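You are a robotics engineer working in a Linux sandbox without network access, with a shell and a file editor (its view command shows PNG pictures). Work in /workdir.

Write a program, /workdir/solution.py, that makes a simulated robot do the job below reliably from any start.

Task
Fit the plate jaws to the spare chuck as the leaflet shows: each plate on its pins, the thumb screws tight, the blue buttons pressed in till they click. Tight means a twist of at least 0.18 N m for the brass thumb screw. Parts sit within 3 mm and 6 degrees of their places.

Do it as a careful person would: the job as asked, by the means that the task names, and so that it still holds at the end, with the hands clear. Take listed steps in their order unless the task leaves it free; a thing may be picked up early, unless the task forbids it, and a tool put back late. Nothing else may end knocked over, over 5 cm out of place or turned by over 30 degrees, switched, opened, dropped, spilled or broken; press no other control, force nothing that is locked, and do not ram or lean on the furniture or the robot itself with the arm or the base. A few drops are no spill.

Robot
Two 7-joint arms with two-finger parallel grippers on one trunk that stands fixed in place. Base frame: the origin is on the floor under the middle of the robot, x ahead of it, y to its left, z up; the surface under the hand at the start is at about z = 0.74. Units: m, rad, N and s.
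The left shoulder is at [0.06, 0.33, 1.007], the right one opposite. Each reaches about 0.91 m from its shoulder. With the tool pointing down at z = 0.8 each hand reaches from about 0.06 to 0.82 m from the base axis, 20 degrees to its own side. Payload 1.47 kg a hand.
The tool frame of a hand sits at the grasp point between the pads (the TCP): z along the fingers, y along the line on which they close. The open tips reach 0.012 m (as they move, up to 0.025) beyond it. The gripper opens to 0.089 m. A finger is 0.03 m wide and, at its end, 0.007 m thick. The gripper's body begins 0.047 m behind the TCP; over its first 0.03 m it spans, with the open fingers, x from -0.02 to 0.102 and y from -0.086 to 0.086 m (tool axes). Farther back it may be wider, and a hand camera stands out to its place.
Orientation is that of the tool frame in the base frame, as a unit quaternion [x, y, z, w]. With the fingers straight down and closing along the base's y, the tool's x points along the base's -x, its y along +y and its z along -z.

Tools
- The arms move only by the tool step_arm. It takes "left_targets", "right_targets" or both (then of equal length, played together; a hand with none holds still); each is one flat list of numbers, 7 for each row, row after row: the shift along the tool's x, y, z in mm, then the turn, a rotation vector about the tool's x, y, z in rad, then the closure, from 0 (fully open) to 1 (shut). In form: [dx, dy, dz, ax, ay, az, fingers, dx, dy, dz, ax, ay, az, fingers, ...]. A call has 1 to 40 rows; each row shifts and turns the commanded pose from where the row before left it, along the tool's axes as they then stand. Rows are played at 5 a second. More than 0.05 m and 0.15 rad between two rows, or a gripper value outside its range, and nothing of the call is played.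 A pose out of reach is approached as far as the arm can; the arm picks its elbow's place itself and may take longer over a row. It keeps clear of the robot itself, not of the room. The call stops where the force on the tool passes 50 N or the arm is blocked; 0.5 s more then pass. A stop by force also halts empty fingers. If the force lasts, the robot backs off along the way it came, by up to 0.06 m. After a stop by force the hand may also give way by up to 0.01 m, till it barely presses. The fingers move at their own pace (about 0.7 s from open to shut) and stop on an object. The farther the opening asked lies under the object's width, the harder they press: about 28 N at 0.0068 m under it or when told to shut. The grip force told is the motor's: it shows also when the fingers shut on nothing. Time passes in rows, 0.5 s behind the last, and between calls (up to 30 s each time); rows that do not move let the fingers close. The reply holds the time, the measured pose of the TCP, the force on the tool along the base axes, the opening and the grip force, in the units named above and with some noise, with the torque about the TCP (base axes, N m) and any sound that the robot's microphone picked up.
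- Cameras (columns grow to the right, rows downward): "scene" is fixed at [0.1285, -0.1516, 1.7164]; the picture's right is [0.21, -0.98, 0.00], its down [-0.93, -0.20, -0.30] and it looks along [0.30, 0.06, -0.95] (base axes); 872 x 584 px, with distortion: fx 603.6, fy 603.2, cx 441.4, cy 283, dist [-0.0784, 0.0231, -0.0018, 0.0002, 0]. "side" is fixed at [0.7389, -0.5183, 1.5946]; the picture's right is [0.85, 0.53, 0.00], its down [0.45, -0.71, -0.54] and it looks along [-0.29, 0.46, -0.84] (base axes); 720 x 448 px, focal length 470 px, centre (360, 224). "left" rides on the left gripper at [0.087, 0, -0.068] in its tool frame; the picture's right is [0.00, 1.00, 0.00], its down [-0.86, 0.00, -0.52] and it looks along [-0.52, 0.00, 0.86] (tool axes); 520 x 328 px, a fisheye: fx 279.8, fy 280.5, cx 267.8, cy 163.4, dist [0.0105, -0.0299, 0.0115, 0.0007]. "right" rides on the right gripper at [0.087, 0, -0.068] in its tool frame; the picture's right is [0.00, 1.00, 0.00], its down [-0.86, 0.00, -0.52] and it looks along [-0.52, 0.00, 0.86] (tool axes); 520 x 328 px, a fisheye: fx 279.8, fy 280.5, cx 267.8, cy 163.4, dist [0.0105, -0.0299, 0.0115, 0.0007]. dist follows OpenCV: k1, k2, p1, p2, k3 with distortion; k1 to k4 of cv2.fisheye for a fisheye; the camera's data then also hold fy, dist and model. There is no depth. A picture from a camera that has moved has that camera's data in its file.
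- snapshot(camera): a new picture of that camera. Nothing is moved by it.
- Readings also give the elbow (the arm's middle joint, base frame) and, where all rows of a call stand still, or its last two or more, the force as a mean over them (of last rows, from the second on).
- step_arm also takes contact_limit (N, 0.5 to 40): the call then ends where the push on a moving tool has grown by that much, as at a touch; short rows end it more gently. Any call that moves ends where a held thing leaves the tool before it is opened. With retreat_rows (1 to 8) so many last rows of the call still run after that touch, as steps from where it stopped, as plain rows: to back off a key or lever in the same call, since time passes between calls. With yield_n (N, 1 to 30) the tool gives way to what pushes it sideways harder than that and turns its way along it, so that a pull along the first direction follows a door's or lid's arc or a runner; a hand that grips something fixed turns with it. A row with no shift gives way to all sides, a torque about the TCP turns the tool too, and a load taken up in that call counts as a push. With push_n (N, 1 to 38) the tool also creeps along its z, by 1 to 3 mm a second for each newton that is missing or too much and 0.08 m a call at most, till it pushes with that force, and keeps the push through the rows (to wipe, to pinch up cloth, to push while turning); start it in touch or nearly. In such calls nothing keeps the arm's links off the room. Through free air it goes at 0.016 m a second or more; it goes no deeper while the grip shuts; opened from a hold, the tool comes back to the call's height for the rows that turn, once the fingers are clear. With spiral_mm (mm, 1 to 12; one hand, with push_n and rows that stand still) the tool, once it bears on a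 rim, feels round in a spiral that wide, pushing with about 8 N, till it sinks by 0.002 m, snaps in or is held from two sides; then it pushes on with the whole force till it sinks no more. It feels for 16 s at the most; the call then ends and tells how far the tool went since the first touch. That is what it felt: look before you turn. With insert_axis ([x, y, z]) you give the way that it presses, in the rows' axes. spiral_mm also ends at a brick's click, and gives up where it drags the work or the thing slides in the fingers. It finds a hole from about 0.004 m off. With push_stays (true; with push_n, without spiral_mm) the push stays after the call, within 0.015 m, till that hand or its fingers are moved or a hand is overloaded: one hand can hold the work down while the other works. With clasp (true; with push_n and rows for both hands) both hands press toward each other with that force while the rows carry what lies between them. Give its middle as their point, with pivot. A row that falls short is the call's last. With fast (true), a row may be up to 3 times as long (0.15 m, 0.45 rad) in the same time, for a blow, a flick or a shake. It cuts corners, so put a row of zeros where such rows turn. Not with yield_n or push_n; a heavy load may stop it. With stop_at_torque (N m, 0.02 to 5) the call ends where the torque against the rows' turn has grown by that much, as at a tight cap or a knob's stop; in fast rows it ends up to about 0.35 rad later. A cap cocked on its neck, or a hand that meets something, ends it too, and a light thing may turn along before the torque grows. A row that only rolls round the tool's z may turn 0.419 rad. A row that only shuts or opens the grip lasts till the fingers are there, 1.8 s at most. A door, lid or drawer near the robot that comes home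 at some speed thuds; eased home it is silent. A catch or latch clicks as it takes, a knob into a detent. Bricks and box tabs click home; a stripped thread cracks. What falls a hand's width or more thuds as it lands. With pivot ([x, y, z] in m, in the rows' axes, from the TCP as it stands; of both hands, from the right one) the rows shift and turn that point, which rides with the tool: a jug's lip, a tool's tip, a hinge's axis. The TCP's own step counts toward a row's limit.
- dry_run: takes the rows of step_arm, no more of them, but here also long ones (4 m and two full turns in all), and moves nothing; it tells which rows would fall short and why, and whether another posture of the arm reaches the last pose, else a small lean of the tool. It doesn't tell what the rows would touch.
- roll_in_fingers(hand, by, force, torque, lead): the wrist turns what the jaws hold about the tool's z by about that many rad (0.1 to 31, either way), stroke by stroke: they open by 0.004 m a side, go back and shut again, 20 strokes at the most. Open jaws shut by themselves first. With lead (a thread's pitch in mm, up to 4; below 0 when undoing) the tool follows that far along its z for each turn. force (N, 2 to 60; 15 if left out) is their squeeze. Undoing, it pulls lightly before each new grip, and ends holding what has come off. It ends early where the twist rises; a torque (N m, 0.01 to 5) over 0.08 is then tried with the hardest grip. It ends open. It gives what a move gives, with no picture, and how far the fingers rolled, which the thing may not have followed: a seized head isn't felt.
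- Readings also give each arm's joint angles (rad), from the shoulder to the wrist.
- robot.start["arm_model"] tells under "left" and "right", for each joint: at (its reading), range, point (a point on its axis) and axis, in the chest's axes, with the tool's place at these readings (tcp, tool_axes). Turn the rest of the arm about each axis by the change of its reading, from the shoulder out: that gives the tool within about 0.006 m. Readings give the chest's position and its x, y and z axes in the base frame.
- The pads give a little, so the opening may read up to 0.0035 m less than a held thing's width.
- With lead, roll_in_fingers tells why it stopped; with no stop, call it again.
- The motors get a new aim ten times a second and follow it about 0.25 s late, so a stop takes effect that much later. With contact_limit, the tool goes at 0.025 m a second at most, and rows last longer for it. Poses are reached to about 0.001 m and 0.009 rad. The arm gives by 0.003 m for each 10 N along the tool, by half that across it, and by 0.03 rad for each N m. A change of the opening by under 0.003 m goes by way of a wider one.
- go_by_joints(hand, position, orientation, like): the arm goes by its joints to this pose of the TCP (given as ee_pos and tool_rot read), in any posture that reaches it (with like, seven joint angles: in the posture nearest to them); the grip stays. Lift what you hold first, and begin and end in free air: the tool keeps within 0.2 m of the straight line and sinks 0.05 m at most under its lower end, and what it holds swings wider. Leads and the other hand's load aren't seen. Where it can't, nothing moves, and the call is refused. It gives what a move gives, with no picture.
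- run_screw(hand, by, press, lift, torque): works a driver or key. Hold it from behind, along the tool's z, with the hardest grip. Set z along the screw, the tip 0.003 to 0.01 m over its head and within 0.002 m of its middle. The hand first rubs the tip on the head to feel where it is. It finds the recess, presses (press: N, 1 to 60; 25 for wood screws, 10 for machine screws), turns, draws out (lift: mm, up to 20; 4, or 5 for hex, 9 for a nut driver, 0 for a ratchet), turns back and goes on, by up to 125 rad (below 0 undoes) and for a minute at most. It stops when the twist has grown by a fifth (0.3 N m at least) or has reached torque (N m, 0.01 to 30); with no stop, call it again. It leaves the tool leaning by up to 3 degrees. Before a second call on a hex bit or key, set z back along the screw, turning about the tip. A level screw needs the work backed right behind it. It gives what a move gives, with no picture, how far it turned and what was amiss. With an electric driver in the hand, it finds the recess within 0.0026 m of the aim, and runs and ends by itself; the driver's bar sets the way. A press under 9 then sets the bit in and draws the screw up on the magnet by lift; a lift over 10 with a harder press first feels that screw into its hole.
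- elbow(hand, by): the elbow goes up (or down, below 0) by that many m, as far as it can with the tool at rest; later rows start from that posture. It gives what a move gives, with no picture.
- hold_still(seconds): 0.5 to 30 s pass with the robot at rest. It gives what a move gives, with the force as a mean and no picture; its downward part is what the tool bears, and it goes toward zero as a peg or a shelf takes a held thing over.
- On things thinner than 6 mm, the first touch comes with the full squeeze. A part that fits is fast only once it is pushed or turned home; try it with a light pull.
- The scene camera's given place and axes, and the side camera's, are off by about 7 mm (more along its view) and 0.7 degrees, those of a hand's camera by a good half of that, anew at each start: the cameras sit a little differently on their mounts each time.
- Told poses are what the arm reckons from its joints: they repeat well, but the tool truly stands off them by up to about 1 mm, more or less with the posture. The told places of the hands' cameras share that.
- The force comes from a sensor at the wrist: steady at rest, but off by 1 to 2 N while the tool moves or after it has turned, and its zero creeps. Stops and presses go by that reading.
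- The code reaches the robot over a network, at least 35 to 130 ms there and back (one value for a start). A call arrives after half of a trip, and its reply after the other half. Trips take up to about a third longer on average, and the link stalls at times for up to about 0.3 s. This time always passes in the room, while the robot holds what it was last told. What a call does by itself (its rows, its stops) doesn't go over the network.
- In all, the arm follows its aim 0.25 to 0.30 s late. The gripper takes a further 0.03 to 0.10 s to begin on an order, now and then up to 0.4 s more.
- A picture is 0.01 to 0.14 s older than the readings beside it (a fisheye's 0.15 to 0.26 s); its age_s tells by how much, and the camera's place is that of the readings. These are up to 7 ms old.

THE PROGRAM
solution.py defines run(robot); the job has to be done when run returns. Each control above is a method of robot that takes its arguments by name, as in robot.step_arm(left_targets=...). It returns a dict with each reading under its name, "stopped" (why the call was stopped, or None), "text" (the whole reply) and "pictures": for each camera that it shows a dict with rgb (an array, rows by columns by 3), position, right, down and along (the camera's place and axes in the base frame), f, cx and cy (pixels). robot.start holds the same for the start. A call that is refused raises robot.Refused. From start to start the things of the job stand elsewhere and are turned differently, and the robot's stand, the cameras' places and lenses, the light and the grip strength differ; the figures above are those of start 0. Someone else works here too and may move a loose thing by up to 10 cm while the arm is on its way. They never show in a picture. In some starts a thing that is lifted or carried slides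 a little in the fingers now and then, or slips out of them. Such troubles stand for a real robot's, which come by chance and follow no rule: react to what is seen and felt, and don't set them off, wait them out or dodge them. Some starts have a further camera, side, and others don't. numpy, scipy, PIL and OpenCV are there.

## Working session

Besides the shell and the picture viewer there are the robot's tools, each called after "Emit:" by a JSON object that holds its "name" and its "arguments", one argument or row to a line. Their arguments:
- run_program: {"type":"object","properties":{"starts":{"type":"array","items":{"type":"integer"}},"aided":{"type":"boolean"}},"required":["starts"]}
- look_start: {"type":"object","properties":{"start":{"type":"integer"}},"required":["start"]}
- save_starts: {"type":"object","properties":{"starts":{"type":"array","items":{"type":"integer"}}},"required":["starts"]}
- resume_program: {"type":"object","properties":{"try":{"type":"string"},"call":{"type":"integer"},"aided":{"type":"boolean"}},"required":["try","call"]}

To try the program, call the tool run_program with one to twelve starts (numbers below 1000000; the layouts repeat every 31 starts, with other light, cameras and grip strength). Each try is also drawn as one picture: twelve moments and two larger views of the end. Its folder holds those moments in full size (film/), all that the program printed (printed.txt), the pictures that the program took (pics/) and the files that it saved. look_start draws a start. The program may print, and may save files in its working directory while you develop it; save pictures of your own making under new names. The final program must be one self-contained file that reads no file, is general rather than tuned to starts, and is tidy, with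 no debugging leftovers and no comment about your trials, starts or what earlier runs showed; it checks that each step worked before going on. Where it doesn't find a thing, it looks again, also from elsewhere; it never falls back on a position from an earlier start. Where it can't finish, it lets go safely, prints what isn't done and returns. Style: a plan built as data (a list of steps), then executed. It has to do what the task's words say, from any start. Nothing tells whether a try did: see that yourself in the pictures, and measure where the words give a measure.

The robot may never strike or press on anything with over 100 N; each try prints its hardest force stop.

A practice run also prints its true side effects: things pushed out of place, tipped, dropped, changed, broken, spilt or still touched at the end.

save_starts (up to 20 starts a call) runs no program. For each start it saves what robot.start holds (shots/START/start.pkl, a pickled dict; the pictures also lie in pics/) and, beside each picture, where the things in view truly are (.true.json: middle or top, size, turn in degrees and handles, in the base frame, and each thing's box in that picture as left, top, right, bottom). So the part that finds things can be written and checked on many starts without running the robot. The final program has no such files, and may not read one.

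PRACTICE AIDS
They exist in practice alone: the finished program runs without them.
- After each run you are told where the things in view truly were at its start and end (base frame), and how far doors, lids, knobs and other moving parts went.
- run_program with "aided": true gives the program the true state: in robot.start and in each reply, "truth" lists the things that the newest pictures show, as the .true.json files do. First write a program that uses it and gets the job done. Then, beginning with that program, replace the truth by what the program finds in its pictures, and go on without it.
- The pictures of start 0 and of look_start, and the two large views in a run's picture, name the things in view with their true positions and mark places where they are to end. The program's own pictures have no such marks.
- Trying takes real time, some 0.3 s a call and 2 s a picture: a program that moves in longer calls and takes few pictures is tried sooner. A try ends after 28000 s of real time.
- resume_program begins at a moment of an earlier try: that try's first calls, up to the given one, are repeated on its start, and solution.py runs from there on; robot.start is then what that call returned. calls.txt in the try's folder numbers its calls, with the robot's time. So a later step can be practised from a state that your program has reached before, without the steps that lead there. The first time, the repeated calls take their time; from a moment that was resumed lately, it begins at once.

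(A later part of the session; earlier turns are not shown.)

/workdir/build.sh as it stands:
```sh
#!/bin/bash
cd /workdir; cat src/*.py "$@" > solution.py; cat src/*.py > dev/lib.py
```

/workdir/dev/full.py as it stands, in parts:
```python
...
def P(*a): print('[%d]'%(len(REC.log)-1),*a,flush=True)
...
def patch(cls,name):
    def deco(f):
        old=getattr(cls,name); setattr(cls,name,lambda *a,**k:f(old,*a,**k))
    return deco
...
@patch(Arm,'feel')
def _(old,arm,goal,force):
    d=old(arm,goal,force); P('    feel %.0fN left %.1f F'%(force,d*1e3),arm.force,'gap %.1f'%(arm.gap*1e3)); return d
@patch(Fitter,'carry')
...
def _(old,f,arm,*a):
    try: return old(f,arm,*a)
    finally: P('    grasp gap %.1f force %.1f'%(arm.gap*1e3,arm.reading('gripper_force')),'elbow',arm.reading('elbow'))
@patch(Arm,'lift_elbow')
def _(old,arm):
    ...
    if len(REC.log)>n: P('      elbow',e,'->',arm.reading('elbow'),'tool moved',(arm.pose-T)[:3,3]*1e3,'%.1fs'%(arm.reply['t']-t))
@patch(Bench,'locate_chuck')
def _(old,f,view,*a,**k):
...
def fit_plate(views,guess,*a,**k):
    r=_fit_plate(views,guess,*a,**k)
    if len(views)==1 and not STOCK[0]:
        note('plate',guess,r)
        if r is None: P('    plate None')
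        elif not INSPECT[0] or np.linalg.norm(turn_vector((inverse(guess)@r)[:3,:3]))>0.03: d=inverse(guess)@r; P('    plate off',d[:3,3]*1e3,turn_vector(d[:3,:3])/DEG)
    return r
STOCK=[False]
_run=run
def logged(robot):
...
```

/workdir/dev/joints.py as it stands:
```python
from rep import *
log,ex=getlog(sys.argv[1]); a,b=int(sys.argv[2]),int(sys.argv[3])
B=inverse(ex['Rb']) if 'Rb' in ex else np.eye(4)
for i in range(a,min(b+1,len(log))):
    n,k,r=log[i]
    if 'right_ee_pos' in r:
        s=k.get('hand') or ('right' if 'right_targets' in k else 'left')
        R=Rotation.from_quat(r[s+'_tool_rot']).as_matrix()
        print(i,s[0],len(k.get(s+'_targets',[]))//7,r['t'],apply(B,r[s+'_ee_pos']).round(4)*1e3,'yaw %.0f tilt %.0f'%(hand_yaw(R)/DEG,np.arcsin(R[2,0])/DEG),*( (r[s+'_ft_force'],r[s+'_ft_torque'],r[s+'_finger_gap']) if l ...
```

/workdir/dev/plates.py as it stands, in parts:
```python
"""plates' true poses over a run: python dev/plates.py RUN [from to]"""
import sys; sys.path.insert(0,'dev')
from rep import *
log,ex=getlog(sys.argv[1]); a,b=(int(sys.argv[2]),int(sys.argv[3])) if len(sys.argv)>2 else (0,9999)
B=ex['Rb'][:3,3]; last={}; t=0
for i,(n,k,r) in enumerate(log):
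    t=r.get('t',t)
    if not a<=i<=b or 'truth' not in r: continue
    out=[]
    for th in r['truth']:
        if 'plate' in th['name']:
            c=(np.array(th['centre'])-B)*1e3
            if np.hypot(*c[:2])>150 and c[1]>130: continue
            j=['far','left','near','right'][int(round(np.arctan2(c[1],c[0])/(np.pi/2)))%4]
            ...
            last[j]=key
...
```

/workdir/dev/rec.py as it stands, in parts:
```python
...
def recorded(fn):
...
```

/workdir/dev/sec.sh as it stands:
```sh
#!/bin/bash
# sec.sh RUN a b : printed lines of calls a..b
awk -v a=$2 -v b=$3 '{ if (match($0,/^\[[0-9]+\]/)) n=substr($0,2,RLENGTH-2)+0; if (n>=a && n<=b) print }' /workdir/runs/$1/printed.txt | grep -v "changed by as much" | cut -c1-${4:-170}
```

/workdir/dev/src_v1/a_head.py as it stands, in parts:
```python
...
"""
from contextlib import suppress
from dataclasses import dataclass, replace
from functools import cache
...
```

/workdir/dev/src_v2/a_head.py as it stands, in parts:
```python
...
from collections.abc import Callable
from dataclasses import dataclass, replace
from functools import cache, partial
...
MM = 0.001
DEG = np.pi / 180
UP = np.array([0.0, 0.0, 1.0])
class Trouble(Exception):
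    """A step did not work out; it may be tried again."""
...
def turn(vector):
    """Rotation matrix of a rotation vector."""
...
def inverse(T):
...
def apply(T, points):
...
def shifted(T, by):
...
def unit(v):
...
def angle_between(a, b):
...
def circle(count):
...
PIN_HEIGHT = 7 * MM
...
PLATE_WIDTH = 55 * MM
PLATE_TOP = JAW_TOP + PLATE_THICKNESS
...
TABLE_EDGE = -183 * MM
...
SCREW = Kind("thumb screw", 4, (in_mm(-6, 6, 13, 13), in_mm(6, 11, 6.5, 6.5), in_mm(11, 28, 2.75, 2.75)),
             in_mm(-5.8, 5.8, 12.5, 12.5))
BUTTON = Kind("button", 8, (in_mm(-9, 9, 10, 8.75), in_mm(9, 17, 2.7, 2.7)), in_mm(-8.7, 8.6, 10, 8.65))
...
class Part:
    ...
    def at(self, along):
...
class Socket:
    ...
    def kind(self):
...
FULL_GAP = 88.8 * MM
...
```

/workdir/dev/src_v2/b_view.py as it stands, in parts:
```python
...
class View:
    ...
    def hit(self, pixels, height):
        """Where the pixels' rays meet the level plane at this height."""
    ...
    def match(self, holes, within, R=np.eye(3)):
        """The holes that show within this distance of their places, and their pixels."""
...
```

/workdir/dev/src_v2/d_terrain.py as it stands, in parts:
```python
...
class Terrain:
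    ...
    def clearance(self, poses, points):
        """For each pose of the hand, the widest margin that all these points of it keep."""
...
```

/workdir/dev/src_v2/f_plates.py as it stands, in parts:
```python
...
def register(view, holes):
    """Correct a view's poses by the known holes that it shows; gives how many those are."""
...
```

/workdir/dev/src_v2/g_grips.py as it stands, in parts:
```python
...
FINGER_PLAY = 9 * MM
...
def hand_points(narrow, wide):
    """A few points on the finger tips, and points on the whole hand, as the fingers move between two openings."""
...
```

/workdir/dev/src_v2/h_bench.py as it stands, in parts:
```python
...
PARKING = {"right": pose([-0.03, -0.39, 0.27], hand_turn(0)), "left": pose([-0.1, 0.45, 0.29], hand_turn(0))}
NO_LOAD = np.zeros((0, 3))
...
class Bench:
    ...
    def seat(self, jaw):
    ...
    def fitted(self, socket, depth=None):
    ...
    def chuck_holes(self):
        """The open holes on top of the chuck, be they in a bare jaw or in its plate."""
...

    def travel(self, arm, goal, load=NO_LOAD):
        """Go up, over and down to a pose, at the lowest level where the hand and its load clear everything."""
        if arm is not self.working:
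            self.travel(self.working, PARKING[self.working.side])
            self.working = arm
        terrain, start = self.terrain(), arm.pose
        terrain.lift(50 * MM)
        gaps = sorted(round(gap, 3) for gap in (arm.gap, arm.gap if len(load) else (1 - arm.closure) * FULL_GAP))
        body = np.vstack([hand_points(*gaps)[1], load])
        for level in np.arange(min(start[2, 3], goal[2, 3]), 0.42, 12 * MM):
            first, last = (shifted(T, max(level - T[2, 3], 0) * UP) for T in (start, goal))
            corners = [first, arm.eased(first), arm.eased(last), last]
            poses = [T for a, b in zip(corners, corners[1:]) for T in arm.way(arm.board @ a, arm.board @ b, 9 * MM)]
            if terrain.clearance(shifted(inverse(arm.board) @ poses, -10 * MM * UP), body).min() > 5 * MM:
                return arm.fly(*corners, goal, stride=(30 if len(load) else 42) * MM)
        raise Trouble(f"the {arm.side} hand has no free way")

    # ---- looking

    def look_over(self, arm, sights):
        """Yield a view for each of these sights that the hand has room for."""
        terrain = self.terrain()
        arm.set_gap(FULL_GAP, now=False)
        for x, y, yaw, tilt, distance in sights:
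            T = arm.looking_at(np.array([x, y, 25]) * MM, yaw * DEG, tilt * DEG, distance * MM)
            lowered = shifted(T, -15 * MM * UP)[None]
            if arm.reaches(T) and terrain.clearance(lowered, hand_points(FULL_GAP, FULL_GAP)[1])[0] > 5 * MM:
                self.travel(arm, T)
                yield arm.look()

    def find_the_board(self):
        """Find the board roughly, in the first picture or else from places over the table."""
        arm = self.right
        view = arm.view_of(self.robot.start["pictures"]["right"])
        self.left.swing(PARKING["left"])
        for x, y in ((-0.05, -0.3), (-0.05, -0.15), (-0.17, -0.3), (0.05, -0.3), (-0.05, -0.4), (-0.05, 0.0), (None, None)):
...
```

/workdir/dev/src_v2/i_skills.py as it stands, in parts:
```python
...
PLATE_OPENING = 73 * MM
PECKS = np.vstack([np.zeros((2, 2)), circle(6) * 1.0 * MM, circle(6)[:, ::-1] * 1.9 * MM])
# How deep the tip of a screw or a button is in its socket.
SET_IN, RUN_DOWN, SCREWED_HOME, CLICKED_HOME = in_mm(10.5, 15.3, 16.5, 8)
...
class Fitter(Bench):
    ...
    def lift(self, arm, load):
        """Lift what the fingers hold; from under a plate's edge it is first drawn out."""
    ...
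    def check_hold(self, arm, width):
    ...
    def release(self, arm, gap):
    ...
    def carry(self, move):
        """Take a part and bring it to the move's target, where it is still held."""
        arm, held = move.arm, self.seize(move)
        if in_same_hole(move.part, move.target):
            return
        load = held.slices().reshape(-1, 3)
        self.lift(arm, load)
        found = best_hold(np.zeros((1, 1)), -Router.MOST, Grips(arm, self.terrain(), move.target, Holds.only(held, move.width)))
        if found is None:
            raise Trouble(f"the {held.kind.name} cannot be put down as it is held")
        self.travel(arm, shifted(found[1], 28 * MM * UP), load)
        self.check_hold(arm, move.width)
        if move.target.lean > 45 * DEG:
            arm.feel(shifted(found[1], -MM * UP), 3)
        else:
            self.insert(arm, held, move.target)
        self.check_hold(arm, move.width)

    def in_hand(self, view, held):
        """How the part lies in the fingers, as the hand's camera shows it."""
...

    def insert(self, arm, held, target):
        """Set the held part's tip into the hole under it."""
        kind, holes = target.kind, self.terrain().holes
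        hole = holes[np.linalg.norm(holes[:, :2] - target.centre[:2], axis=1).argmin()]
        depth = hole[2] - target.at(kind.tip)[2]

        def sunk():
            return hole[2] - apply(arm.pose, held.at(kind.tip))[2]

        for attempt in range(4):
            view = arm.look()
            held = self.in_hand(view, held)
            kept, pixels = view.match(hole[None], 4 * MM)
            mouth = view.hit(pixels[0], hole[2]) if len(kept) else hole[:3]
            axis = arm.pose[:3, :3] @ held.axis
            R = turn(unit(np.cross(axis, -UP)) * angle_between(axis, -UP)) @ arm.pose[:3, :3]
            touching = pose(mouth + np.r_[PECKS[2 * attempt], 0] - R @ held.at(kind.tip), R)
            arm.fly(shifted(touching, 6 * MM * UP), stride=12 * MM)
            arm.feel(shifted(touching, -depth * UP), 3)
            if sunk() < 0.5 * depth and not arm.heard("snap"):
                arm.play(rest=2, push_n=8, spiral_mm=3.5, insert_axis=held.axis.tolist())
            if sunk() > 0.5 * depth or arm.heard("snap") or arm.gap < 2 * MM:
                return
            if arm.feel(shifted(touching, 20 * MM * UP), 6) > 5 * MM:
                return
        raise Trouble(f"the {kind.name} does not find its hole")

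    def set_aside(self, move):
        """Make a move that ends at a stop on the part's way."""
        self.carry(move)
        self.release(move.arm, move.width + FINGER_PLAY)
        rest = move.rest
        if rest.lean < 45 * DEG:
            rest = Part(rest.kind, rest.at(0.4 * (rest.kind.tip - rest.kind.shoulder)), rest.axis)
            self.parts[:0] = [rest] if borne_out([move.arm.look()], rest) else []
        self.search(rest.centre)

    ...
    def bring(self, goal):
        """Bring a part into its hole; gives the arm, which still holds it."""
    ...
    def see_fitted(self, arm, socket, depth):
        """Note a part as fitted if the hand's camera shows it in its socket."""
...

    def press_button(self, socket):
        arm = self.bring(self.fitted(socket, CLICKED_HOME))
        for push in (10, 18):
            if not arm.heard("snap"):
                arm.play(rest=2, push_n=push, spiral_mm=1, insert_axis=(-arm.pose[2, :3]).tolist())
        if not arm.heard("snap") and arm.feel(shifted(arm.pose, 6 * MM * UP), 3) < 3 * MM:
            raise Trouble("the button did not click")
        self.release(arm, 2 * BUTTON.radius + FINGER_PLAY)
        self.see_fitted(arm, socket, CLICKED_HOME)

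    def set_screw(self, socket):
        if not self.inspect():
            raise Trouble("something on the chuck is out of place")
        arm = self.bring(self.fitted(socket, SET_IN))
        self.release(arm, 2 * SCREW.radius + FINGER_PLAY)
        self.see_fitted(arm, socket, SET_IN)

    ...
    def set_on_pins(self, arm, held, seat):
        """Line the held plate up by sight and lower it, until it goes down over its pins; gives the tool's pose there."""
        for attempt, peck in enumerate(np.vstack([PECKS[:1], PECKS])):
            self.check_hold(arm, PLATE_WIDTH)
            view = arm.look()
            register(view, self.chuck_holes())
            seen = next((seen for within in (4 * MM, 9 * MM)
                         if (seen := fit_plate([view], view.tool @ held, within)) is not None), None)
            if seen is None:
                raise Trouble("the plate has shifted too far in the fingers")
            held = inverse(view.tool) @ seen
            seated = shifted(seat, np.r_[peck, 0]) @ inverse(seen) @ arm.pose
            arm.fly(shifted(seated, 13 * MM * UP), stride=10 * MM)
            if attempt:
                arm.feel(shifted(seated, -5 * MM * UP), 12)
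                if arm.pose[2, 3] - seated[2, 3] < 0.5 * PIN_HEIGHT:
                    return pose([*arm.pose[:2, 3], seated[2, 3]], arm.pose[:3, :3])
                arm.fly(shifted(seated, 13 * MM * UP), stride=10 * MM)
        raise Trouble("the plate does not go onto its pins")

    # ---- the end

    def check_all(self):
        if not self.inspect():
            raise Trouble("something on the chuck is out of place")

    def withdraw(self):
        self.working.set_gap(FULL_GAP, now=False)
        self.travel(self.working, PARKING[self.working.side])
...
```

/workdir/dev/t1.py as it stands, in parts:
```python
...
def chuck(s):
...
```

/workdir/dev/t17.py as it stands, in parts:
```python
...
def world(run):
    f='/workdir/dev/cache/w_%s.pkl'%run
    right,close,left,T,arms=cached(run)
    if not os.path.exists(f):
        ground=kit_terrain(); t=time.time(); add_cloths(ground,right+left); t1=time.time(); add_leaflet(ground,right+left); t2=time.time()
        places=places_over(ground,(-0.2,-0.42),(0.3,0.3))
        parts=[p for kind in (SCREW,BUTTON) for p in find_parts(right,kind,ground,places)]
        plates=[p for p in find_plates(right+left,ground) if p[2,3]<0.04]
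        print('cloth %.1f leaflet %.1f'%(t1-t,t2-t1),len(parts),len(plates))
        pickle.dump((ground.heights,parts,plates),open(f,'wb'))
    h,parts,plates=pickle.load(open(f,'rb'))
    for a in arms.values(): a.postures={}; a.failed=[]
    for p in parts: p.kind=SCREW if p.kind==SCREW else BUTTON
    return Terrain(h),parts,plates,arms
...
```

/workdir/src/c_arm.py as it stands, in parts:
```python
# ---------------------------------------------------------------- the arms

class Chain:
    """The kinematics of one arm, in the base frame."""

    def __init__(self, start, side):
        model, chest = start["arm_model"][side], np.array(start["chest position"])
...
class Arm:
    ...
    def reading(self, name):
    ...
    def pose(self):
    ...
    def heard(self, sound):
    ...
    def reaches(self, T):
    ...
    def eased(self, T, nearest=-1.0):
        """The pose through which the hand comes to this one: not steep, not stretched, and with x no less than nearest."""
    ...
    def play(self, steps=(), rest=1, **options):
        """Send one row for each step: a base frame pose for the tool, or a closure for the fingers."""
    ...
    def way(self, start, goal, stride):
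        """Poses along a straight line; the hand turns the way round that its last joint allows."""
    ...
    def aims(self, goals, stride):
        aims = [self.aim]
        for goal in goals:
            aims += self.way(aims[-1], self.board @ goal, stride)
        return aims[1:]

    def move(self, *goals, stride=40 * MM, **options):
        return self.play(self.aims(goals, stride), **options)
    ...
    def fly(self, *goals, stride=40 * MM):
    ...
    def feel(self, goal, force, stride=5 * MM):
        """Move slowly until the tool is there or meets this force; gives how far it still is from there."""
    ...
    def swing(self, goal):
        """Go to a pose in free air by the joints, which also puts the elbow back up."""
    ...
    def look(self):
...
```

```bash
cd /workdir && cat > dev/ed.py <<'EOF'
def sub(path, old, new, count=1):
    path='/workdir/src/'+path if '/' not in path else path
    s=open(path).read()
    assert s.count(old)>=1, (path, old[:70])
    open(path,'w').write(s.replace(old,new,count))
def between(path, a, b, new):
    """replace from the line that starts with a up to (not including) b"""
    path='/workdir/src/'+path if '/' not in path else path
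    s=open(path).read(); i=s.index(a); j=s.index(b,i+1) if b else len(s)
    open(path,'w').write(s[:i]+new+s[j:])
EOF
python - <<'EOF'
import sys; sys.path.insert(0,'/workdir/dev')
from ed import *
sub('c_arm.py','''# ---------------------------------------------------------------- the arms

''','''# ---------------------------------------------------------------- the arms

SHOULDER_BERTH = 0.21


''')
between('h_bench.py','    def travel(self, arm, goal, load=NO_LOAD):','    # ---- looking','''    def travel(self, arm, goal, load=NO_LOAD):
        """Bring a hand to a pose, with the other one out of its way."""
        if arm is not self.working:
            self.travel(self.working, PARKING[self.working.side])
            self.working = arm
        if arm.stray > 0.6 and not len(load):
            self.straighten(arm)
        self.go_over(arm, goal, load)
        if arm.stray > 1.0 and not len(load):
            self.straighten(arm)
            self.go_over(arm, goal, load)

    def go_over(self, arm, goal, load):
        """Go up, over and down, at the lowest level where the hand and its load clear everything; a load stays over the table."""
        terrain, start, nearest = self.terrain(), arm.pose, TABLE_EDGE + 80 * MM if len(load) else -1.0
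        terrain.lift(50 * MM)
        gaps = sorted(round(gap, 3) for gap in (arm.gap, arm.gap if len(load) else (1 - arm.closure) * FULL_GAP))
        body = np.vstack([hand_points(*gaps)[1], load])
        for level in np.arange(min(start[2, 3], goal[2, 3]), 0.42, 12 * MM):
            first, last = (shifted(T, max(level - T[2, 3], 0) * UP) for T in (start, goal))
            corners = [first, arm.eased(first, nearest), arm.eased(last, nearest), last]
            poses = [T for a, b in zip(corners, corners[1:]) for T in arm.way(arm.board @ a, arm.board @ b, 9 * MM)]
            if terrain.clearance(shifted(inverse(arm.board) @ poses, -10 * MM * UP), body).min() > 5 * MM:
                return arm.fly(*corners, goal, stride=(30 if len(load) else 42) * MM)
        raise Trouble(f"the {arm.side} hand has no free way")

    def straighten(self, arm):
        """Turning the hand makes the elbow stray; swing it back up, high enough for the hand's swerve."""
        high = shifted(arm.pose, max(0.15 + 0.06 * arm.stray - arm.pose[2, 3], 0) * UP)
        if arm.reaches(arm.eased(high)):
            arm.move(high, arm.eased(high))
            with suppress(self.robot.Refused):
                arm.swing(arm.eased(high))

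''')
sub('a_head.py','from dataclasses import','from contextlib import suppress\nfrom dataclasses import')
sub('c_arm.py','''        aims = [self.aim]
        for goal in goals:
            aims += self.way(aims[-1], self.board @ goal, stride)
        return aims[1:]
''','''        aims = [self.aim]
        for goal in goals:
            if not np.allclose(aims[-1], self.board @ goal):
                aims += self.way(aims[-1], self.board @ goal, stride)
        return aims[1:]
''')

sub('i_skills.py','''PECKS = np.vstack([np.zeros((2, 2)), circle(6) * 1.0 * MM, circle(6)[:, ::-1] * 1.9 * MM])
''','''# Where to try for a hole or for the pins, in a plate's frame; a miss towards the chuck's middle is the more harmless one.
PECKS = np.c_[np.vstack([np.zeros((2, 2)), circle(6) * -1.2, circle(12) * -2.3]) - [0.4, 0], np.zeros(20)] * MM
''')
sub('i_skills.py','''        if move.target.lean > 45 * DEG:
            arm.feel(shifted(found[1], -MM * UP), 3)
        else:
''','''        if move.target.lean > 45 * DEG:
            arm.feel(shifted(found[1], -MM * UP), 3)
        elif move.target.kind is SCREW and move.target.centre[2] > PLATE_TOP:
            self.ease_in(arm, held, move.target)
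        else:
''')
between('i_skills.py','    def insert(self, arm, held, target):','    def set_aside(self, move):','''    def line_up(self, arm, held, target):
        """By sight: the part in the tool's frame, and the tool's pose that stands its tip on the mouth of the target's hole."""
        holes, view = self.terrain().holes, arm.look()
        hole = holes[np.linalg.norm(holes[:, :2] - target.centre[:2], axis=1).argmin()]
        held = self.in_hand(view, held)
        kept, pixels = view.match(hole[None], 4 * MM)
        mouth = view.hit(pixels[0], hole[2]) if len(kept) else hole[:3]
        axis = arm.pose[:3, :3] @ held.axis
        R = turn(unit(np.cross(axis, -UP)) * angle_between(axis, -UP)) @ arm.pose[:3, :3]
        return held, pose(mouth - R @ held.at(held.kind.tip), R)

    def insert(self, arm, held, target):
        """Set the held part's tip into the hole under it; if it lands on the rim, feel round for the hole."""
        for peck in PECKS[1:8:2]:
            held, touching = self.line_up(arm, held, target)
            depth = (apply(touching, held.centre) - target.centre)[2]
            arm.fly(shifted(touching, peck - PECKS[0] + 6 * MM * UP), stride=12 * MM)
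            if arm.feel(shifted(arm.pose, (touching[2, 3] - depth - arm.pose[2, 3]) * UP), 3) > 0.5 * depth and not arm.heard("snap"):
                arm.play(rest=2, push_n=8, spiral_mm=3.5, insert_axis=held.axis.tolist())
            if (touching - arm.pose)[2, 3] > 0.5 * depth or arm.heard("snap") or arm.gap < 2 * MM:
                return
            if arm.feel(shifted(touching, 20 * MM * UP), 6) > 5 * MM:
                return
        raise Trouble(f"the {held.kind.name} does not find its hole")

    def ease_in(self, arm, held, target):
        """Find a loose plate's hole with light pecks, and lower the screw only so far that it can drop onto its thread.

        Feeling round, or meeting the thread with the screw still held, would shake the other plates off their jaws.
        """
        outwards = turn(np.arctan2(*(target.centre - self.chuck[:3, 3])[1::-1]) * UP)
        for attempt, peck in enumerate(PECKS @ outwards.T):
            if attempt % 8 == 0:
                self.check_hold(arm, 2 * SCREW.radius)
                held, touching = self.line_up(arm, held, target)
            arm.fly(shifted(touching, peck + 2.5 * MM * UP), stride=10 * MM)
            if arm.feel(shifted(touching, peck - 5 * MM * UP), 3, MM) < 2.2 * MM:
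                arm.feel(shifted(arm.pose, -2 * MM * outwards[:, 0]), 1.5, 0.4 * MM)
                arm.feel(shifted(arm.pose, (touching[2, 3] - 7 * MM - arm.pose[2, 3]) * UP), 3, MM)
                return
            if attempt % 8 == 7:
                arm.fly(shifted(touching, 20 * MM * UP), stride=10 * MM)
        raise Trouble("the thumb screw does not find its hole")

''')
between('i_skills.py','    def press_button(self, socket):','    def set_screw(self, socket):','''    def press_button(self, socket):
        arm = self.bring(self.fitted(socket, CLICKED_HOME))
        for push in (10, 18):
            if not arm.heard("snap"):
                arm.feel(shifted(arm.pose, -12 * MM * UP), push, 2 * MM)
        if not arm.heard("snap") and arm.feel(shifted(arm.pose, 6 * MM * UP), 3, MM) < 3 * MM:
            raise Trouble("the button did not click")
        self.release(arm, 2 * BUTTON.radius + FINGER_PLAY)
        self.see_fitted(arm, socket, CLICKED_HOME)

''')
between('i_skills.py','''        for attempt, peck in enumerate(np.vstack([PECKS[:1], PECKS])):''','''    # ---- the end''','''        for attempt, peck in enumerate(np.vstack([PECKS[:1], PECKS[:14]]) @ seat[:3, :3].T):
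            self.check_hold(arm, PLATE_WIDTH)
            view = arm.look()
            register(view, self.chuck_holes())
            seen = next((seen for within in (4 * MM, 9 * MM)
                         if (seen := fit_plate([view], view.tool @ held, within)) is not None), None)
            if seen is None:
                raise Trouble("the plate has shifted too far in the fingers")
            held = inverse(view.tool) @ seen
            seated = shifted(seat, peck) @ inverse(seen) @ arm.pose
            arm.fly(shifted(seated, 10 * MM * UP), stride=10 * MM)
            if attempt:
                arm.feel(shifted(seated, -5 * MM * UP), 12, 2 * MM)
                if arm.pose[2, 3] - seated[2, 3] < 0.5 * PIN_HEIGHT:
                    return pose([*arm.pose[:2, 3], seated[2, 3]], arm.pose[:3, :3])
                arm.fly(shifted(seated, 10 * MM * UP), stride=10 * MM)
        raise Trouble("the plate does not go onto its pins")

''')
sub('/workdir/dev/full.py','''def _(old,arm,goal,force):
    d=old(arm,goal,force);''','''def _(old,arm,goal,force,*a):
    d=old(arm,goal,force,*a);''')
between('/workdir/dev/full.py',"@patch(Arm,'lift_elbow')","@patch(Bench,'locate_chuck')",'''@patch(Bench,'straighten')
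def _(old,f,arm):
    q,t=arm.stray,arm.reply['t']; old(f,arm); P('      straighten %s %.1f -> %.1f  %.1fs'%(arm.side,q,arm.stray,arm.reply['t']-t))
''')
sub('/workdir/dev/full.py',"""finally: P('    grasp gap %.1f force %.1f'%(arm.gap*1e3,arm.reading('gripper_force')),'elbow',arm.reading('elbow'))""","""finally: P('    grasp gap %.1f force %.1f stray %.1f'%(arm.gap*1e3,arm.reading('gripper_force'),arm.stray))""")
between('/workdir/dev/full.py',"_run=run",None,'''MAX_TROUBLES,MAX_T=6,2200
class Stop(Exception): pass
TROUBLES=[]
def simt(): return next(r['t'] for n,k,r in REC.log[::-1] if 't' in r)
_attempt=attempt
def attempt(name,action,robot):
    if len(TROUBLES)>=MAX_TROUBLES or simt()>MAX_T: raise Stop()
    try: action(); P('OK' ,name,'t %.0f'%simt()); return True
    except (Trouble,robot.Refused) as e: P('TROUBLE',name+':',e,'t %.0f'%simt()); TROUBLES.append('[%d] %s: %s'%(len(REC.log)-1,name,e)); return False
_print=print
def print(*a,**k):
    if a and a[0]=='Done:': return
    if a and a[0]=='Not done:': a=a[:3]; TROUBLES.append('NOT DONE')
    _print(*a,**k,file=OUT) if OUT else _print(*a,**k)
OUT=None
_run=run
def logged(robot):
    global REC,OUT
    REC=robot; OUT=open('dev.txt','w')
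    try: _run(robot); end='FINISHED'
    except Stop: end='STOPPED'
    finally: OUT.close(); OUT=None
    print(*TROUBLES,sep='\\n'); print(end,'sim t',simt(),'cpu %.0f'%time.process_time())
run=recorded(logged)
''')
EOF
sed -i 's#/printed.txt#/dev.txt#' dev/sec.sh; ./build.sh dev/rec.py dev/full.py && python -c "import solution" && ls runs/029_start5 && grep -n "" src/c_arm.py | sed -n 128,160p
```

```text
calls.txt
film
film.png
log.pkl
pics
printed.txt
solution.py
128:        steps = list(steps) + [None] * rest
129:        for first in range(0, len(steps), 40):
130:            aim, closure, rows = self.aim, self.closure, []
131:            for step in steps[first:first + 40]:
132:                last, aim = aim, step if np.ndim(step) else aim
133:                closure = step if np.isscalar(step) else closure
134:                change = inverse(last) @ aim
135:                rows += [*change[:3, 3] / MM, *turn_vector(change[:3, :3]), closure]
136:            reply = self.robot.step_arm(**{f"{self.side}_targets": [float(x) for x in rows]}, **options)
137:            self.aim, self.closure = aim, closure
138:            if self.take(reply, kept="push_n" not in options)["stopped"]:
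139:                break
140:        return self.reply
141:
142:    def way(self, start, goal, stride):
143:        """Poses along a straight line; the hand turns the way round that its last joint allows."""
144:        ends = []
145:        for T in (start, goal):
146:            bearing, yaw = self.chain.bearing(T[:3, 3]), hand_yaw(T[:3, :3])
147:            ends.append((bearing - wrap(bearing - yaw), turn(-yaw * UP) @ T[:3, :3]))
148:        (yaw0, lean0), (yaw1, lean1) = ends
149:        lean, shift = turn_vector(lean0.T @ lean1), goal[:3, 3] - start[:3, 3]
150:        count = max(np.linalg.norm(shift) / stride, np.hypot(yaw1 - yaw0, np.linalg.norm(lean)) / 0.13, 1)
151:        return [pose(start[:3, 3] + s * shift, turn((yaw0 + s * (yaw1 - yaw0)) * UP) @ lean0 @ turn(s * lean))
152:                for s in np.linspace(0, 1, int(np.ceil(count - 0.02)) + 1)[1:]]
153:
154:    def aims(self, goals, stride):
155:        aims = [self.aim]
156:        for goal in goals:
157:            if not np.allclose(aims[-1], self.board @ goal):
158:                aims += self.way(aims[-1], self.board @ goal, stride)
159:        return aims[1:]
160:
```

```bash
cd /workdir && python - <<'EOF'
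import sys; sys.path.insert(0,'/workdir/dev')
from ed import *
between('i_skills.py','        for peck in PECKS[1:8:2]:','''            if (touching - arm.pose)[2, 3]''','''        for peck in PECKS[1:8:2]:
            held, touching = self.line_up(arm, held, target)
            depth = (apply(touching, held.centre) - target.centre)[2]
            touching = shifted(touching, peck - PECKS[0])
            arm.fly(shifted(touching, 6 * MM * UP), stride=12 * MM)
            if arm.feel(shifted(touching, -depth * UP), 3) > 0.5 * depth and not arm.heard("snap"):
                arm.play(rest=2, push_n=8, spiral_mm=3.5, insert_axis=held.axis.tolist())
''')
EOF
./build.sh dev/rec.py dev/full.py && python -c "import solution"
```

```text
(no output)
```

Emit:
{"name": "run_program", "arguments": {
  "starts": [5,0,11,1,38,14],
  "aided": true
}}

```text
start 5: the program ran to its end; ended at 318 s after 191 calls; force stops 0; side effects: none; picture: runs/034_start5/film.png
truly, at the start (base frame, m): aluminium jaw plate middle [0.423, 0.123, 0.765], turned -90.0 degrees; aluminium jaw plate middle [0.571, 0.123, 0.765], turned -90.0 degrees; aluminium jaw plate middle [0.423, 0.03, 0.765], turned -90.0 degrees; aluminium jaw plate middle [0.571, 0.03, 0.765], turned -90.0 degrees; brass thumb screw middle [0.526, -0.212, 0.769], turned -77.0 degrees; brass thumb screw middle [0.576, -0.39, 0.769], turned 94.0 degrees; brass thumb screw middle [0.614, -0.189, 0.769], turned -93.0 degrees; brass thumb screw middle [0.507, -0.387, 0.769], turned -82.0 degrees; blue rubber button middle [0.329, -0.124, 0.753], turned 170.0 degrees; blue rubber button middle [0.333, -0.179, 0.753], turned -113.0 degrees; blue rubber button middle [0.37, -0.116, 0.765], turned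 75.0 degrees; blue rubber button middle [0.61, -0.055, 0.765], turned -47.0 degrees; blue rubber button middle [0.327, -0.051, 0.753], turned 36.0 degrees; blue rubber button middle [0.578, -0.139, 0.765], turned 150.0 degrees; blue rubber button middle [0.623, -0.109, 0.765], turned -16.0 degrees; blue rubber button middle [0.38, -0.197, 0.765], turned 68.0 degrees
truly, at the end (base frame, m): aluminium jaw plate middle [0.485, -0.182, 0.817], turned -90.0 degrees; aluminium jaw plate middle [0.552, -0.115, 0.817], turned 0.0 degrees; aluminium jaw plate middle [0.485, -0.047, 0.817], turned 90.0 degrees; aluminium jaw plate middle [0.369, -0.116, 0.768], turned 3.0 degrees; brass thumb screw middle [0.545, -0.264, 0.774], turned -20.0 degrees; brass thumb screw middle [0.576, -0.39, 0.769], turned 94.0 degrees; brass thumb screw middle [0.485, -0.061, 0.828], turned -73.0 degrees; brass thumb screw middle [0.507, -0.387, 0.769], turned -82.0 degrees; blue rubber button middle [0.314, -0.131, 0.749], turned 112.0 degrees; blue rubber button middle [0.333, -0.179, 0.753], turned -113.0 degrees; blue rubber button middle [0.348, -0.116, 0.761], turned 90.0 degrees; blue rubber button middle [0.61, -0.055, 0.765], turned -47.0 degrees; blue rubber button middle [0.327, -0.051, 0.753], turned 36.0 degrees; blue rubber button middle [0.386, -0.354, 0.77], turned 151.0 degrees; blue rubber button middle [0.623, -0.109, 0.765], turned -16.0 degrees; blue rubber button middle [0.38, -0.197, 0.765], turned 68.0 degrees
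[170] set a thumb screw into the right plate: something on the chuck is out of place
[179] set a plate on the pins of the near jaw: no plate can be gripped
[182] set a plate on the pins of the near jaw: no plate can be gripped
[185] set a plate on the pins of the near jaw: no plate can be gripped
[188] set a plate on the pins of the near jaw: no plate can be gripped
[191] set a plate on the pins of the near jaw: no plate can be gripped
STOPPED sim t 318.2 cpu 24
calls 192 real 653

start 0: the program ran to its end; ended at 643 s after 301 calls; force stops 0; side effects: none; picture: runs/034_start0/film.png
truly, at the start (base frame, m): aluminium jaw plate middle [0.423, 0.123, 0.765], turned -90.0 degrees; aluminium jaw plate middle [0.571, 0.123, 0.765], turned -90.0 degrees; aluminium jaw plate middle [0.423, 0.03, 0.765], turned -90.0 degrees; aluminium jaw plate middle [0.571, 0.03, 0.765], turned -90.0 degrees; brass thumb screw middle [0.633, -0.307, 0.769], turned 20.0 degrees; brass thumb screw middle [0.533, -0.419, 0.757], turned -9.0 degrees; brass thumb screw middle [0.629, -0.217, 0.761], turned 10.0 degrees; brass thumb screw middle [0.391, -0.1, 0.769], turned 16.0 degrees; blue rubber button middle [0.396, -0.418, 0.753], turned -109.0 degrees; blue rubber button middle [0.326, -0.124, 0.749], turned -88.0 degrees; blue rubber button middle [0.474, -0.394, 0.765], turned 41.0 degrees; blue rubber button middle [0.327, -0.351, 0.749], turned 83.0 degrees; blue rubber button middle [0.581, -0.223, 0.765], turned 161.0 degrees; blue rubber button middle [0.619, -0.166, 0.765], turned 134.0 degrees; blue rubber button middle [0.323, -0.248, 0.753], turned -6.0 degrees; blue rubber button middle [0.327, -0.202, 0.749], turned 87.0 degrees
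truly, at the end (base frame, m): aluminium jaw plate middle [0.485, -0.182, 0.817], turned -90.0 degrees; aluminium jaw plate middle [0.552, -0.115, 0.817], turned 0.0 degrees; aluminium jaw plate middle [0.47, -0.018, 0.757], turned 141.0 degrees; aluminium jaw plate middle [0.485, -0.048, 0.817], turned 90.0 degrees; brass thumb screw middle [0.633, -0.307, 0.769], turned 20.0 degrees; brass thumb screw middle [0.574, -0.328, 0.783], turned -175.0 degrees; brass thumb screw middle [0.604, -0.264, 0.774], turned -99.0 degrees; brass thumb screw middle [0.391, -0.1, 0.769], turned 16.0 degrees; blue rubber button middle [0.385, -0.354, 0.77], turned -155.0 degrees; blue rubber button middle [0.437, -0.301, 0.77], turned 124.0 degrees; blue rubber button middle [0.474, -0.394, 0.765], turned 41.0 degrees; blue rubber button middle [0.545, -0.265, 0.779], turned -162.0 degrees; blue rubber button middle [0.581, -0.223, 0.765], turned 161.0 degrees; blue rubber button middle [0.619, -0.166, 0.765], turned 134.0 degrees; blue rubber button middle [0.323, -0.248, 0.753], turned -6.0 degrees; blue rubber button middle [0.437, -0.249, 0.77], turned -159.0 degrees
[227] set a plate on the pins of the left jaw: the left arm was stopped in row 24 (left hand): the held thing left the tool; the commanded pose is now the measured one
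[289] set a plate on the pins of the near jaw: no plate can be gripped
[292] set a plate on the pins of the near jaw: no plate can be gripped
[295] set a plate on the pins of the near jaw: no plate can be gripped
[298] set a plate on the pins of the near jaw: no plate can be gripped
[301] set a plate on the pins of the near jaw: no plate can be gripped
STOPPED sim t 642.6 cpu 42
calls 302 real 1142

start 11: the program ran to its end; ended at 992 s after 502 calls; force stops 0; side effects: none; picture: runs/034_start11/film.png
truly, at the start (base frame, m): aluminium jaw plate middle [0.323, 0.223, 0.765], turned -90.0 degrees; aluminium jaw plate middle [0.471, 0.223, 0.765], turned -90.0 degrees; aluminium jaw plate middle [0.323, 0.13, 0.765], turned -90.0 degrees; aluminium jaw plate middle [0.471, 0.13, 0.765], turned -90.0 degrees; brass thumb screw middle [0.248, -0.172, 0.769], turned -145.0 degrees; brass thumb screw middle [0.239, -0.253, 0.757], turned -101.0 degrees; brass thumb screw middle [0.447, -0.263, 0.774], turned 123.0 degrees; brass thumb screw middle [0.293, -0.294, 0.769], turned 59.0 degrees; blue rubber button middle [0.25, 0.069, 0.765], turned 48.0 degrees; blue rubber button middle [0.536, -0.146, 0.765], turned -83.0 degrees; blue rubber button middle [0.385, -0.292, 0.765], turned 145.0 degrees; blue rubber button middle [0.236, 0.005, 0.753], turned 127.0 degrees; blue rubber button middle [0.262, -0.104, 0.765], turned 143.0 degrees; blue rubber button middle [0.519, -0.023, 0.765], turned 173.0 degrees; blue rubber button middle [0.495, -0.27, 0.765], turned 106.0 degrees; blue rubber button middle [0.337, 0.077, 0.765], turned -76.0 degrees
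truly, at the end (base frame, m): aluminium jaw plate middle [0.38, -0.082, 0.817], turned -94.0 degrees; aluminium jaw plate middle [0.452, -0.019, 0.817], turned -4.0 degrees; aluminium jaw plate middle [0.39, 0.052, 0.817], turned 86.0 degrees; aluminium jaw plate middle [0.318, -0.01, 0.817], turned 176.0 degrees; brass thumb screw middle [0.389, 0.039, 0.822], turned 178.0 degrees; brass thumb screw middle [0.439, -0.018, 0.822], turned -107.0 degrees; brass thumb screw middle [0.381, -0.069, 0.822], turned 113.0 degrees; brass thumb screw middle [0.331, -0.011, 0.822], turned 51.0 degrees; blue rubber button middle [0.426, 0.057, 0.827], turned 33.0 degrees; blue rubber button middle [0.416, -0.092, 0.827], turned -83.0 degrees; blue rubber button middle [0.313, 0.026, 0.827], turned -51.0 degrees; blue rubber button middle [0.354, 0.062, 0.827], turned -128.0 degrees; blue rubber button middle [0.344, -0.087, 0.827], turned -112.0 degrees; blue rubber button middle [0.457, -0.056, 0.827], turned -97.0 degrees; blue rubber button middle [0.308, -0.045, 0.827], turned 61.0 degrees; blue rubber button middle [0.462, 0.016, 0.827], turned -136.0 degrees
[354] press button 1 into the far plate: the button did not click
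[431] press button 1 into the left plate: the button did not click
FINISHED sim t 991.9 cpu 30
calls 503 real 2041

start 1: the program ran to its end; ended at 649 s after 353 calls; force stops 0; side effects: none; picture: runs/034_start1/film.png
truly, at the start (base frame, m): aluminium jaw plate middle [0.373, 0.273, 0.765], turned -90.0 degrees; aluminium jaw plate middle [0.521, 0.273, 0.765], turned -90.0 degrees; aluminium jaw plate middle [0.373, 0.18, 0.765], turned -90.0 degrees; aluminium jaw plate middle [0.521, 0.18, 0.765], turned -90.0 degrees; brass thumb screw middle [0.276, 0.067, 0.757], turned 0.0 degrees; brass thumb screw middle [0.281, -0.063, 0.757], turned -148.0 degrees; brass thumb screw middle [0.334, 0.045, 0.769], turned 67.0 degrees; brass thumb screw middle [0.499, -0.236, 0.769], turned -134.0 degrees; blue rubber button middle [0.574, 0.122, 0.765], turned 15.0 degrees; blue rubber button middle [0.341, -0.021, 0.765], turned 149.0 degrees; blue rubber button middle [0.33, -0.256, 0.753], turned -71.0 degrees; blue rubber button middle [0.513, -0.074, 0.765], turned 120.0 degrees; blue rubber button middle [0.284, -0.155, 0.753], turned -164.0 degrees; blue rubber button middle [0.555, -0.02, 0.765], turned 100.0 degrees; blue rubber button middle [0.445, -0.26, 0.749], turned 179.0 degrees; blue rubber button middle [0.576, -0.221, 0.765], turned -130.0 degrees
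truly, at the end (base frame, m): aluminium jaw plate middle [0.435, -0.032, 0.817], turned -90.0 degrees; aluminium jaw plate middle [0.566, 0.038, 0.766], turned -177.0 degrees; aluminium jaw plate middle [0.435, 0.102, 0.817], turned 90.0 degrees; aluminium jaw plate middle [0.368, 0.035, 0.817], turned -180.0 degrees; brass thumb screw middle [0.276, 0.067, 0.757], turned 0.0 degrees; brass thumb screw middle [0.281, -0.063, 0.757], turned -148.0 degrees; brass thumb screw middle [0.553, -0.114, 0.774], turned 64.0 degrees; brass thumb screw middle [0.499, -0.236, 0.769], turned -134.0 degrees; blue rubber button middle [0.574, 0.122, 0.765], turned 15.0 degrees; blue rubber button middle [0.387, -0.1, 0.77], turned 134.0 degrees; blue rubber button middle [0.33, -0.256, 0.753], turned -71.0 degrees; blue rubber button middle [0.513, -0.074, 0.765], turned 120.0 degrees; blue rubber button middle [0.284, -0.155, 0.753], turned -164.0 degrees; blue rubber button middle [0.572, -0.023, 0.761], turned 92.0 degrees; blue rubber button middle [0.387, -0.203, 0.77], turned 72.0 degrees; blue rubber button middle [0.553, -0.185, 0.779], turned -85.0 degrees
[189] set a thumb screw into the left plate: something on the chuck is out of place
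[275] set a plate on the pins of the far jaw: no plate can be gripped
[350] set a plate on the pins of the far jaw: no plate can be gripped
[351] set a plate on the pins of the far jaw: no plate can be gripped
[352] set a plate on the pins of the far jaw: no plate can be gripped
[353] set a plate on the pins of the far jaw: no plate can be gripped
STOPPED sim t 649.1 cpu 71
calls 354 real 1126

start 38: the program ran to its end; ended at 319 s after 176 calls; force stops 0; side effects: none; picture: runs/034_start38/film.png
truly, at the start (base frame, m): aluminium jaw plate middle [0.423, 0.273, 0.765], turned -90.0 degrees; aluminium jaw plate middle [0.571, 0.273, 0.765], turned -90.0 degrees; aluminium jaw plate middle [0.423, 0.18, 0.765], turned -90.0 degrees; aluminium jaw plate middle [0.571, 0.18, 0.765], turned -90.0 degrees; brass thumb screw middle [0.628, -0.044, 0.761], turned 155.0 degrees; brass thumb screw middle [0.393, -0.251, 0.757], turned -161.0 degrees; brass thumb screw middle [0.602, 0.019, 0.769], turned -138.0 degrees; brass thumb screw middle [0.632, -0.125, 0.769], turned -179.0 degrees; blue rubber button middle [0.625, 0.089, 0.765], turned -25.0 degrees; blue rubber button middle [0.331, -0.065, 0.753], turned 117.0 degrees; blue rubber button middle [0.324, -0.161, 0.753], turned -89.0 degrees; blue rubber button middle [0.593, -0.024, 0.765], turned -71.0 degrees; blue rubber button middle [0.389, -0.029, 0.765], turned 75.0 degrees; blue rubber button middle [0.347, 0.114, 0.765], turned 108.0 degrees; blue rubber button middle [0.45, -0.265, 0.749], turned 3.0 degrees; blue rubber button middle [0.511, -0.238, 0.765], turned 90.0 degrees
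truly, at the end (base frame, m): aluminium jaw plate middle [0.485, -0.032, 0.817], turned -90.0 degrees; aluminium jaw plate middle [0.591, 0.103, 0.757], turned 125.0 degrees; aluminium jaw plate middle [0.489, 0.126, 0.757], turned -92.0 degrees; aluminium jaw plate middle [0.485, 0.102, 0.817], turned 90.0 degrees; brass thumb screw middle [0.544, -0.114, 0.774], turned -129.0 degrees; brass thumb screw middle [0.393, -0.251, 0.757], turned -161.0 degrees; brass thumb screw middle [0.602, 0.019, 0.769], turned -138.0 degrees; brass thumb screw middle [0.632, -0.125, 0.769], turned -179.0 degrees; blue rubber button middle [0.604, 0.059, 0.761], turned -164.0 degrees; blue rubber button middle [0.331, -0.065, 0.753], turned 117.0 degrees; blue rubber button middle [0.324, -0.161, 0.753], turned -89.0 degrees; blue rubber button middle [0.593, -0.024, 0.765], turned -71.0 degrees; blue rubber button middle [0.389, -0.029, 0.765], turned 75.0 degrees; blue rubber button middle [0.347, 0.114, 0.765], turned 108.0 degrees; blue rubber button middle [0.436, -0.152, 0.77], turned -70.0 degrees; blue rubber button middle [0.511, -0.238, 0.765], turned 90.0 degrees
[120] set a plate on the pins of the far jaw: the left arm was stopped in row 18 (left hand): the held thing left the tool; the commanded pose is now the measured one
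[164] set a plate on the pins of the far jaw: no plate can be gripped
[167] set a plate on the pins of the far jaw: no plate can be gripped
[170] set a plate on the pins of the far jaw: no plate can be gripped
[173] set a plate on the pins of the far jaw: no plate can be gripped
[176] set a plate on the pins of the far jaw: no plate can be gripped
STOPPED sim t 318.4 cpu 23
calls 177 real 625

start 14: the program ran to its end; ended at 982 s after 497 calls; force stops 0; side effects: none; picture: runs/034_start14/film.png
truly, at the start (base frame, m): aluminium jaw plate middle [0.523, 0.223, 0.765], turned -90.0 degrees; aluminium jaw plate middle [0.671, 0.223, 0.765], turned -90.0 degrees; aluminium jaw plate middle [0.523, 0.13, 0.765], turned -90.0 degrees; aluminium jaw plate middle [0.671, 0.13, 0.765], turned -90.0 degrees; brass thumb screw middle [0.732, -0.063, 0.769], turned 36.0 degrees; brass thumb screw middle [0.609, -0.302, 0.757], turned 39.0 degrees; brass thumb screw middle [0.432, -0.189, 0.757], turned -55.0 degrees; brass thumb screw middle [0.71, -0.116, 0.769], turned -70.0 degrees; blue rubber button middle [0.665, -0.107, 0.765], turned 178.0 degrees; blue rubber button middle [0.508, -0.29, 0.765], turned 62.0 degrees; blue rubber button middle [0.485, -0.254, 0.77], turned -90.0 degrees; blue rubber button middle [0.727, -0.001, 0.765], turned -10.0 degrees; blue rubber button middle [0.589, -0.202, 0.77], turned 38.0 degrees; blue rubber button middle [0.457, -0.061, 0.765], turned -61.0 degrees; blue rubber button middle [0.421, -0.133, 0.749], turned 118.0 degrees; blue rubber button middle [0.488, -0.006, 0.765], turned 11.0 degrees
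truly, at the end (base frame, m): aluminium jaw plate middle [0.581, -0.082, 0.817], turned -94.0 degrees; aluminium jaw plate middle [0.652, -0.019, 0.817], turned -3.0 degrees; aluminium jaw plate middle [0.589, 0.052, 0.817], turned 86.0 degrees; aluminium jaw plate middle [0.518, -0.011, 0.817], turned 176.0 degrees; brass thumb screw middle [0.588, 0.039, 0.822], turned 31.0 degrees; brass thumb screw middle [0.531, -0.012, 0.822], turned 108.0 degrees; brass thumb screw middle [0.639, -0.018, 0.822], turned -80.0 degrees; brass thumb screw middle [0.582, -0.069, 0.822], turned -166.0 degrees; blue rubber button middle [0.657, -0.056, 0.828], turned -47.0 degrees; blue rubber button middle [0.513, 0.026, 0.827], turned -43.0 degrees; blue rubber button middle [0.554, 0.062, 0.827], turned -90.0 degrees; blue rubber button middle [0.662, 0.016, 0.827], turned 35.0 degrees; blue rubber button middle [0.617, -0.092, 0.827], turned 23.0 degrees; blue rubber button middle [0.626, 0.057, 0.827], turned -61.0 degrees; blue rubber button middle [0.508, -0.046, 0.827], turned 42.0 degrees; blue rubber button middle [0.545, -0.087, 0.827], turned 10.0 degrees
[54] stand awkward screws and buttons in the racks: the hand met something on its way down
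[416] press button 2 into the right plate: the button did not click
FINISHED sim t 981.5 cpu 31
calls 498 real 2059
```

```bash
cd /workdir; python dev/plates.py 034_start5; dev/sec.sh 034_start5 143 172; python dev/joints.py 034_start5 150 162 f
```

```text
74 step_arm t 140.1 left r67 z104 tilt 0 yaw 90.0
76 step_arm t 141.4 left r66 z86 tilt 0 yaw 90.0
79 step_arm t 144.9 left r66 z77 tilt 0 yaw 90.0
93 step_arm t 170.0 right r68 z105 tilt 0 yaw -90.0
95 step_arm t 171.3 right r68 z87 tilt 0 yaw -90.0
98 step_arm t 174.8 right r68 z77 tilt 0 yaw -90.0
99 step_arm t 175.7 right r68 z78 tilt 0 yaw -90.0
100 step_arm t 176.7 right r68 z77 tilt 0 yaw -90.0
110 step_arm t 194.8 far r69 z105 tilt 0 yaw 0.0
112 step_arm t 196.3 far r68 z84 tilt 1 yaw 0.0
114 step_arm t 197.5 far r69 z87 tilt 0 yaw 0.0
115 step_arm t 199.8 far r68 z77 tilt 0 yaw 0.0
116 step_arm t 200.8 far r67 z78 tilt 0 yaw 0.0
117 step_arm t 201.8 far r67 z77 tilt 0 yaw 0.0
127 step_arm t 220.7 near r66 z104 tilt 0 yaw -180.0
129 step_arm t 222.1 near r66 z86 tilt 0 yaw 180.0
131 step_arm t 223.2 near r67 z87 tilt 0 yaw 180.0
132 step_arm t 225.6 near r67 z77 tilt 0 yaw 180.0
150 step_arm t 254.9 near r93 z40 tilt 110 yaw 11.0
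151 step_arm t 255.8 near r116 z28 tilt 156 yaw 3.0
153 step_arm t 259.6 near r116 z28 tilt 157 yaw 3.0
155 step_arm t 262.0 left r67 z77 tilt 6 yaw 90.0
[143]     confirm th ok share 0.95 shift [-0.31 -1.32 -0.04] ang 0.6
[144]     feel 5N left 1.0 F [0.1 0.  0.3] gap 34.7
[145]     grasp gap 26.1 force 19.8 stray 0.3
[146]     feel 10N left 1.3 F [ 0.2 -0.2 -0.6] gap 26.1
[148]     in hand share 0.81 shift [-0.95  0.07  1.  ] ang 0.1 tip [-1.    0.07  1.  ]
[150]     feel 3N left 3.9 F [-0.3 -0.4  0.3] gap 26.1
[152]     feel 3N left 0.5 F [ 0.1 -0.  -0.8] gap 26.1
[153]     feel 2N left 1.6 F [-0.2  0.6 -0.2] gap 26.1
[154]     feel 3N left 0.3 F [ 0.4  0.3 -0.4] gap 26.1
[157]     chuck [ 0.1  -0.38] yaw -0.38
[157]     confirm th ok share 0.90 shift [-0.    0.04 -0.03] ang 2.1
[157] OK set a thumb screw into the left plate t 264
[159]     chuck [ 0.07 -0.31] yaw -0.27
[159]     plate None
[161]     chuck [ 0.61 -0.17] yaw -0.47
[161]     plate None
[163]     chuck [-0.72 -1.09] yaw -0.32
[163]     plate None
[166]     chuck [-0.54  0.09] yaw -0.31
[166]     plate None
[168]     chuck [-0.13  0.13] yaw -0.34
[168]     plate None
[170]     chuck [0.15 0.23] yaw -0.11
[170]     plate None
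[170]   inspect False
[170] TROUBLE set a thumb screw into the right plate: something on the chuck is out of place t 290
150 r 9 254.9 [  4.6  53.9 128.5] yaw 30 tilt 0 [-0.3, -0.4, 0.3] [0.02, 0.0, 0.0] 0.0261  6 (right hand): the force on the tool changed by as much as  
151 r 2 255.8 [  3.3  54.7 132. ] yaw 30 tilt 0 [0.0, -0.3, -0.3] [0.04, -0.01, 0.0] 0.0261  
152 r 9 258.2 [  3.4  54.4 124.6] yaw 30 tilt 0 [0.1, 0.0, -0.8] [-0.01, 0.01, 0.0] 0.0261  
153 r 6 259.6 [  3.2  54.  124.7] yaw 30 tilt 0 [-0.2, 0.6, -0.2] [0.03, -0.01, 0.0] 0.0261  4 (right hand): the force on the tool changed by as much as  
154 r 4 261.0 [  3.5  54.  122.8] yaw 30 tilt 0 [0.4, 0.3, -0.4] [0.01, 0.05, 0.0] 0.0261  
155 r 1 262.0 [  3.5  53.9 122.8] yaw 30 tilt 0 [0.3, 0.2, 0.1] [-0.02, 0.06, 0.0] 0.0347  
156 r 5 263.6 [  3.9  53.6 172.9] yaw 30 tilt 0 [-0.1, 0.3, -0.3] [-0.04, 0.0, -0.01] 0.0347  
158 r 7 266.3 [-10.    0.2 176.7] yaw 0 tilt 20 [-0.6, 0.3, 0.0] [-0.04, -0.04, -0.01] 0.0888  
160 r 12 269.8 [ -2.9 -10.  176.9] yaw 70 tilt 20 [0.0, -0.1, 0.1] [0.03, 0.01, -0.03] 0.0888  
162 r 21 274.8 [ -3.    8.5 176.1] yaw -70 tilt 20 [0.1, 0.0, -0.5] [0.01, 0.03, -0.04] 0.0888  
```

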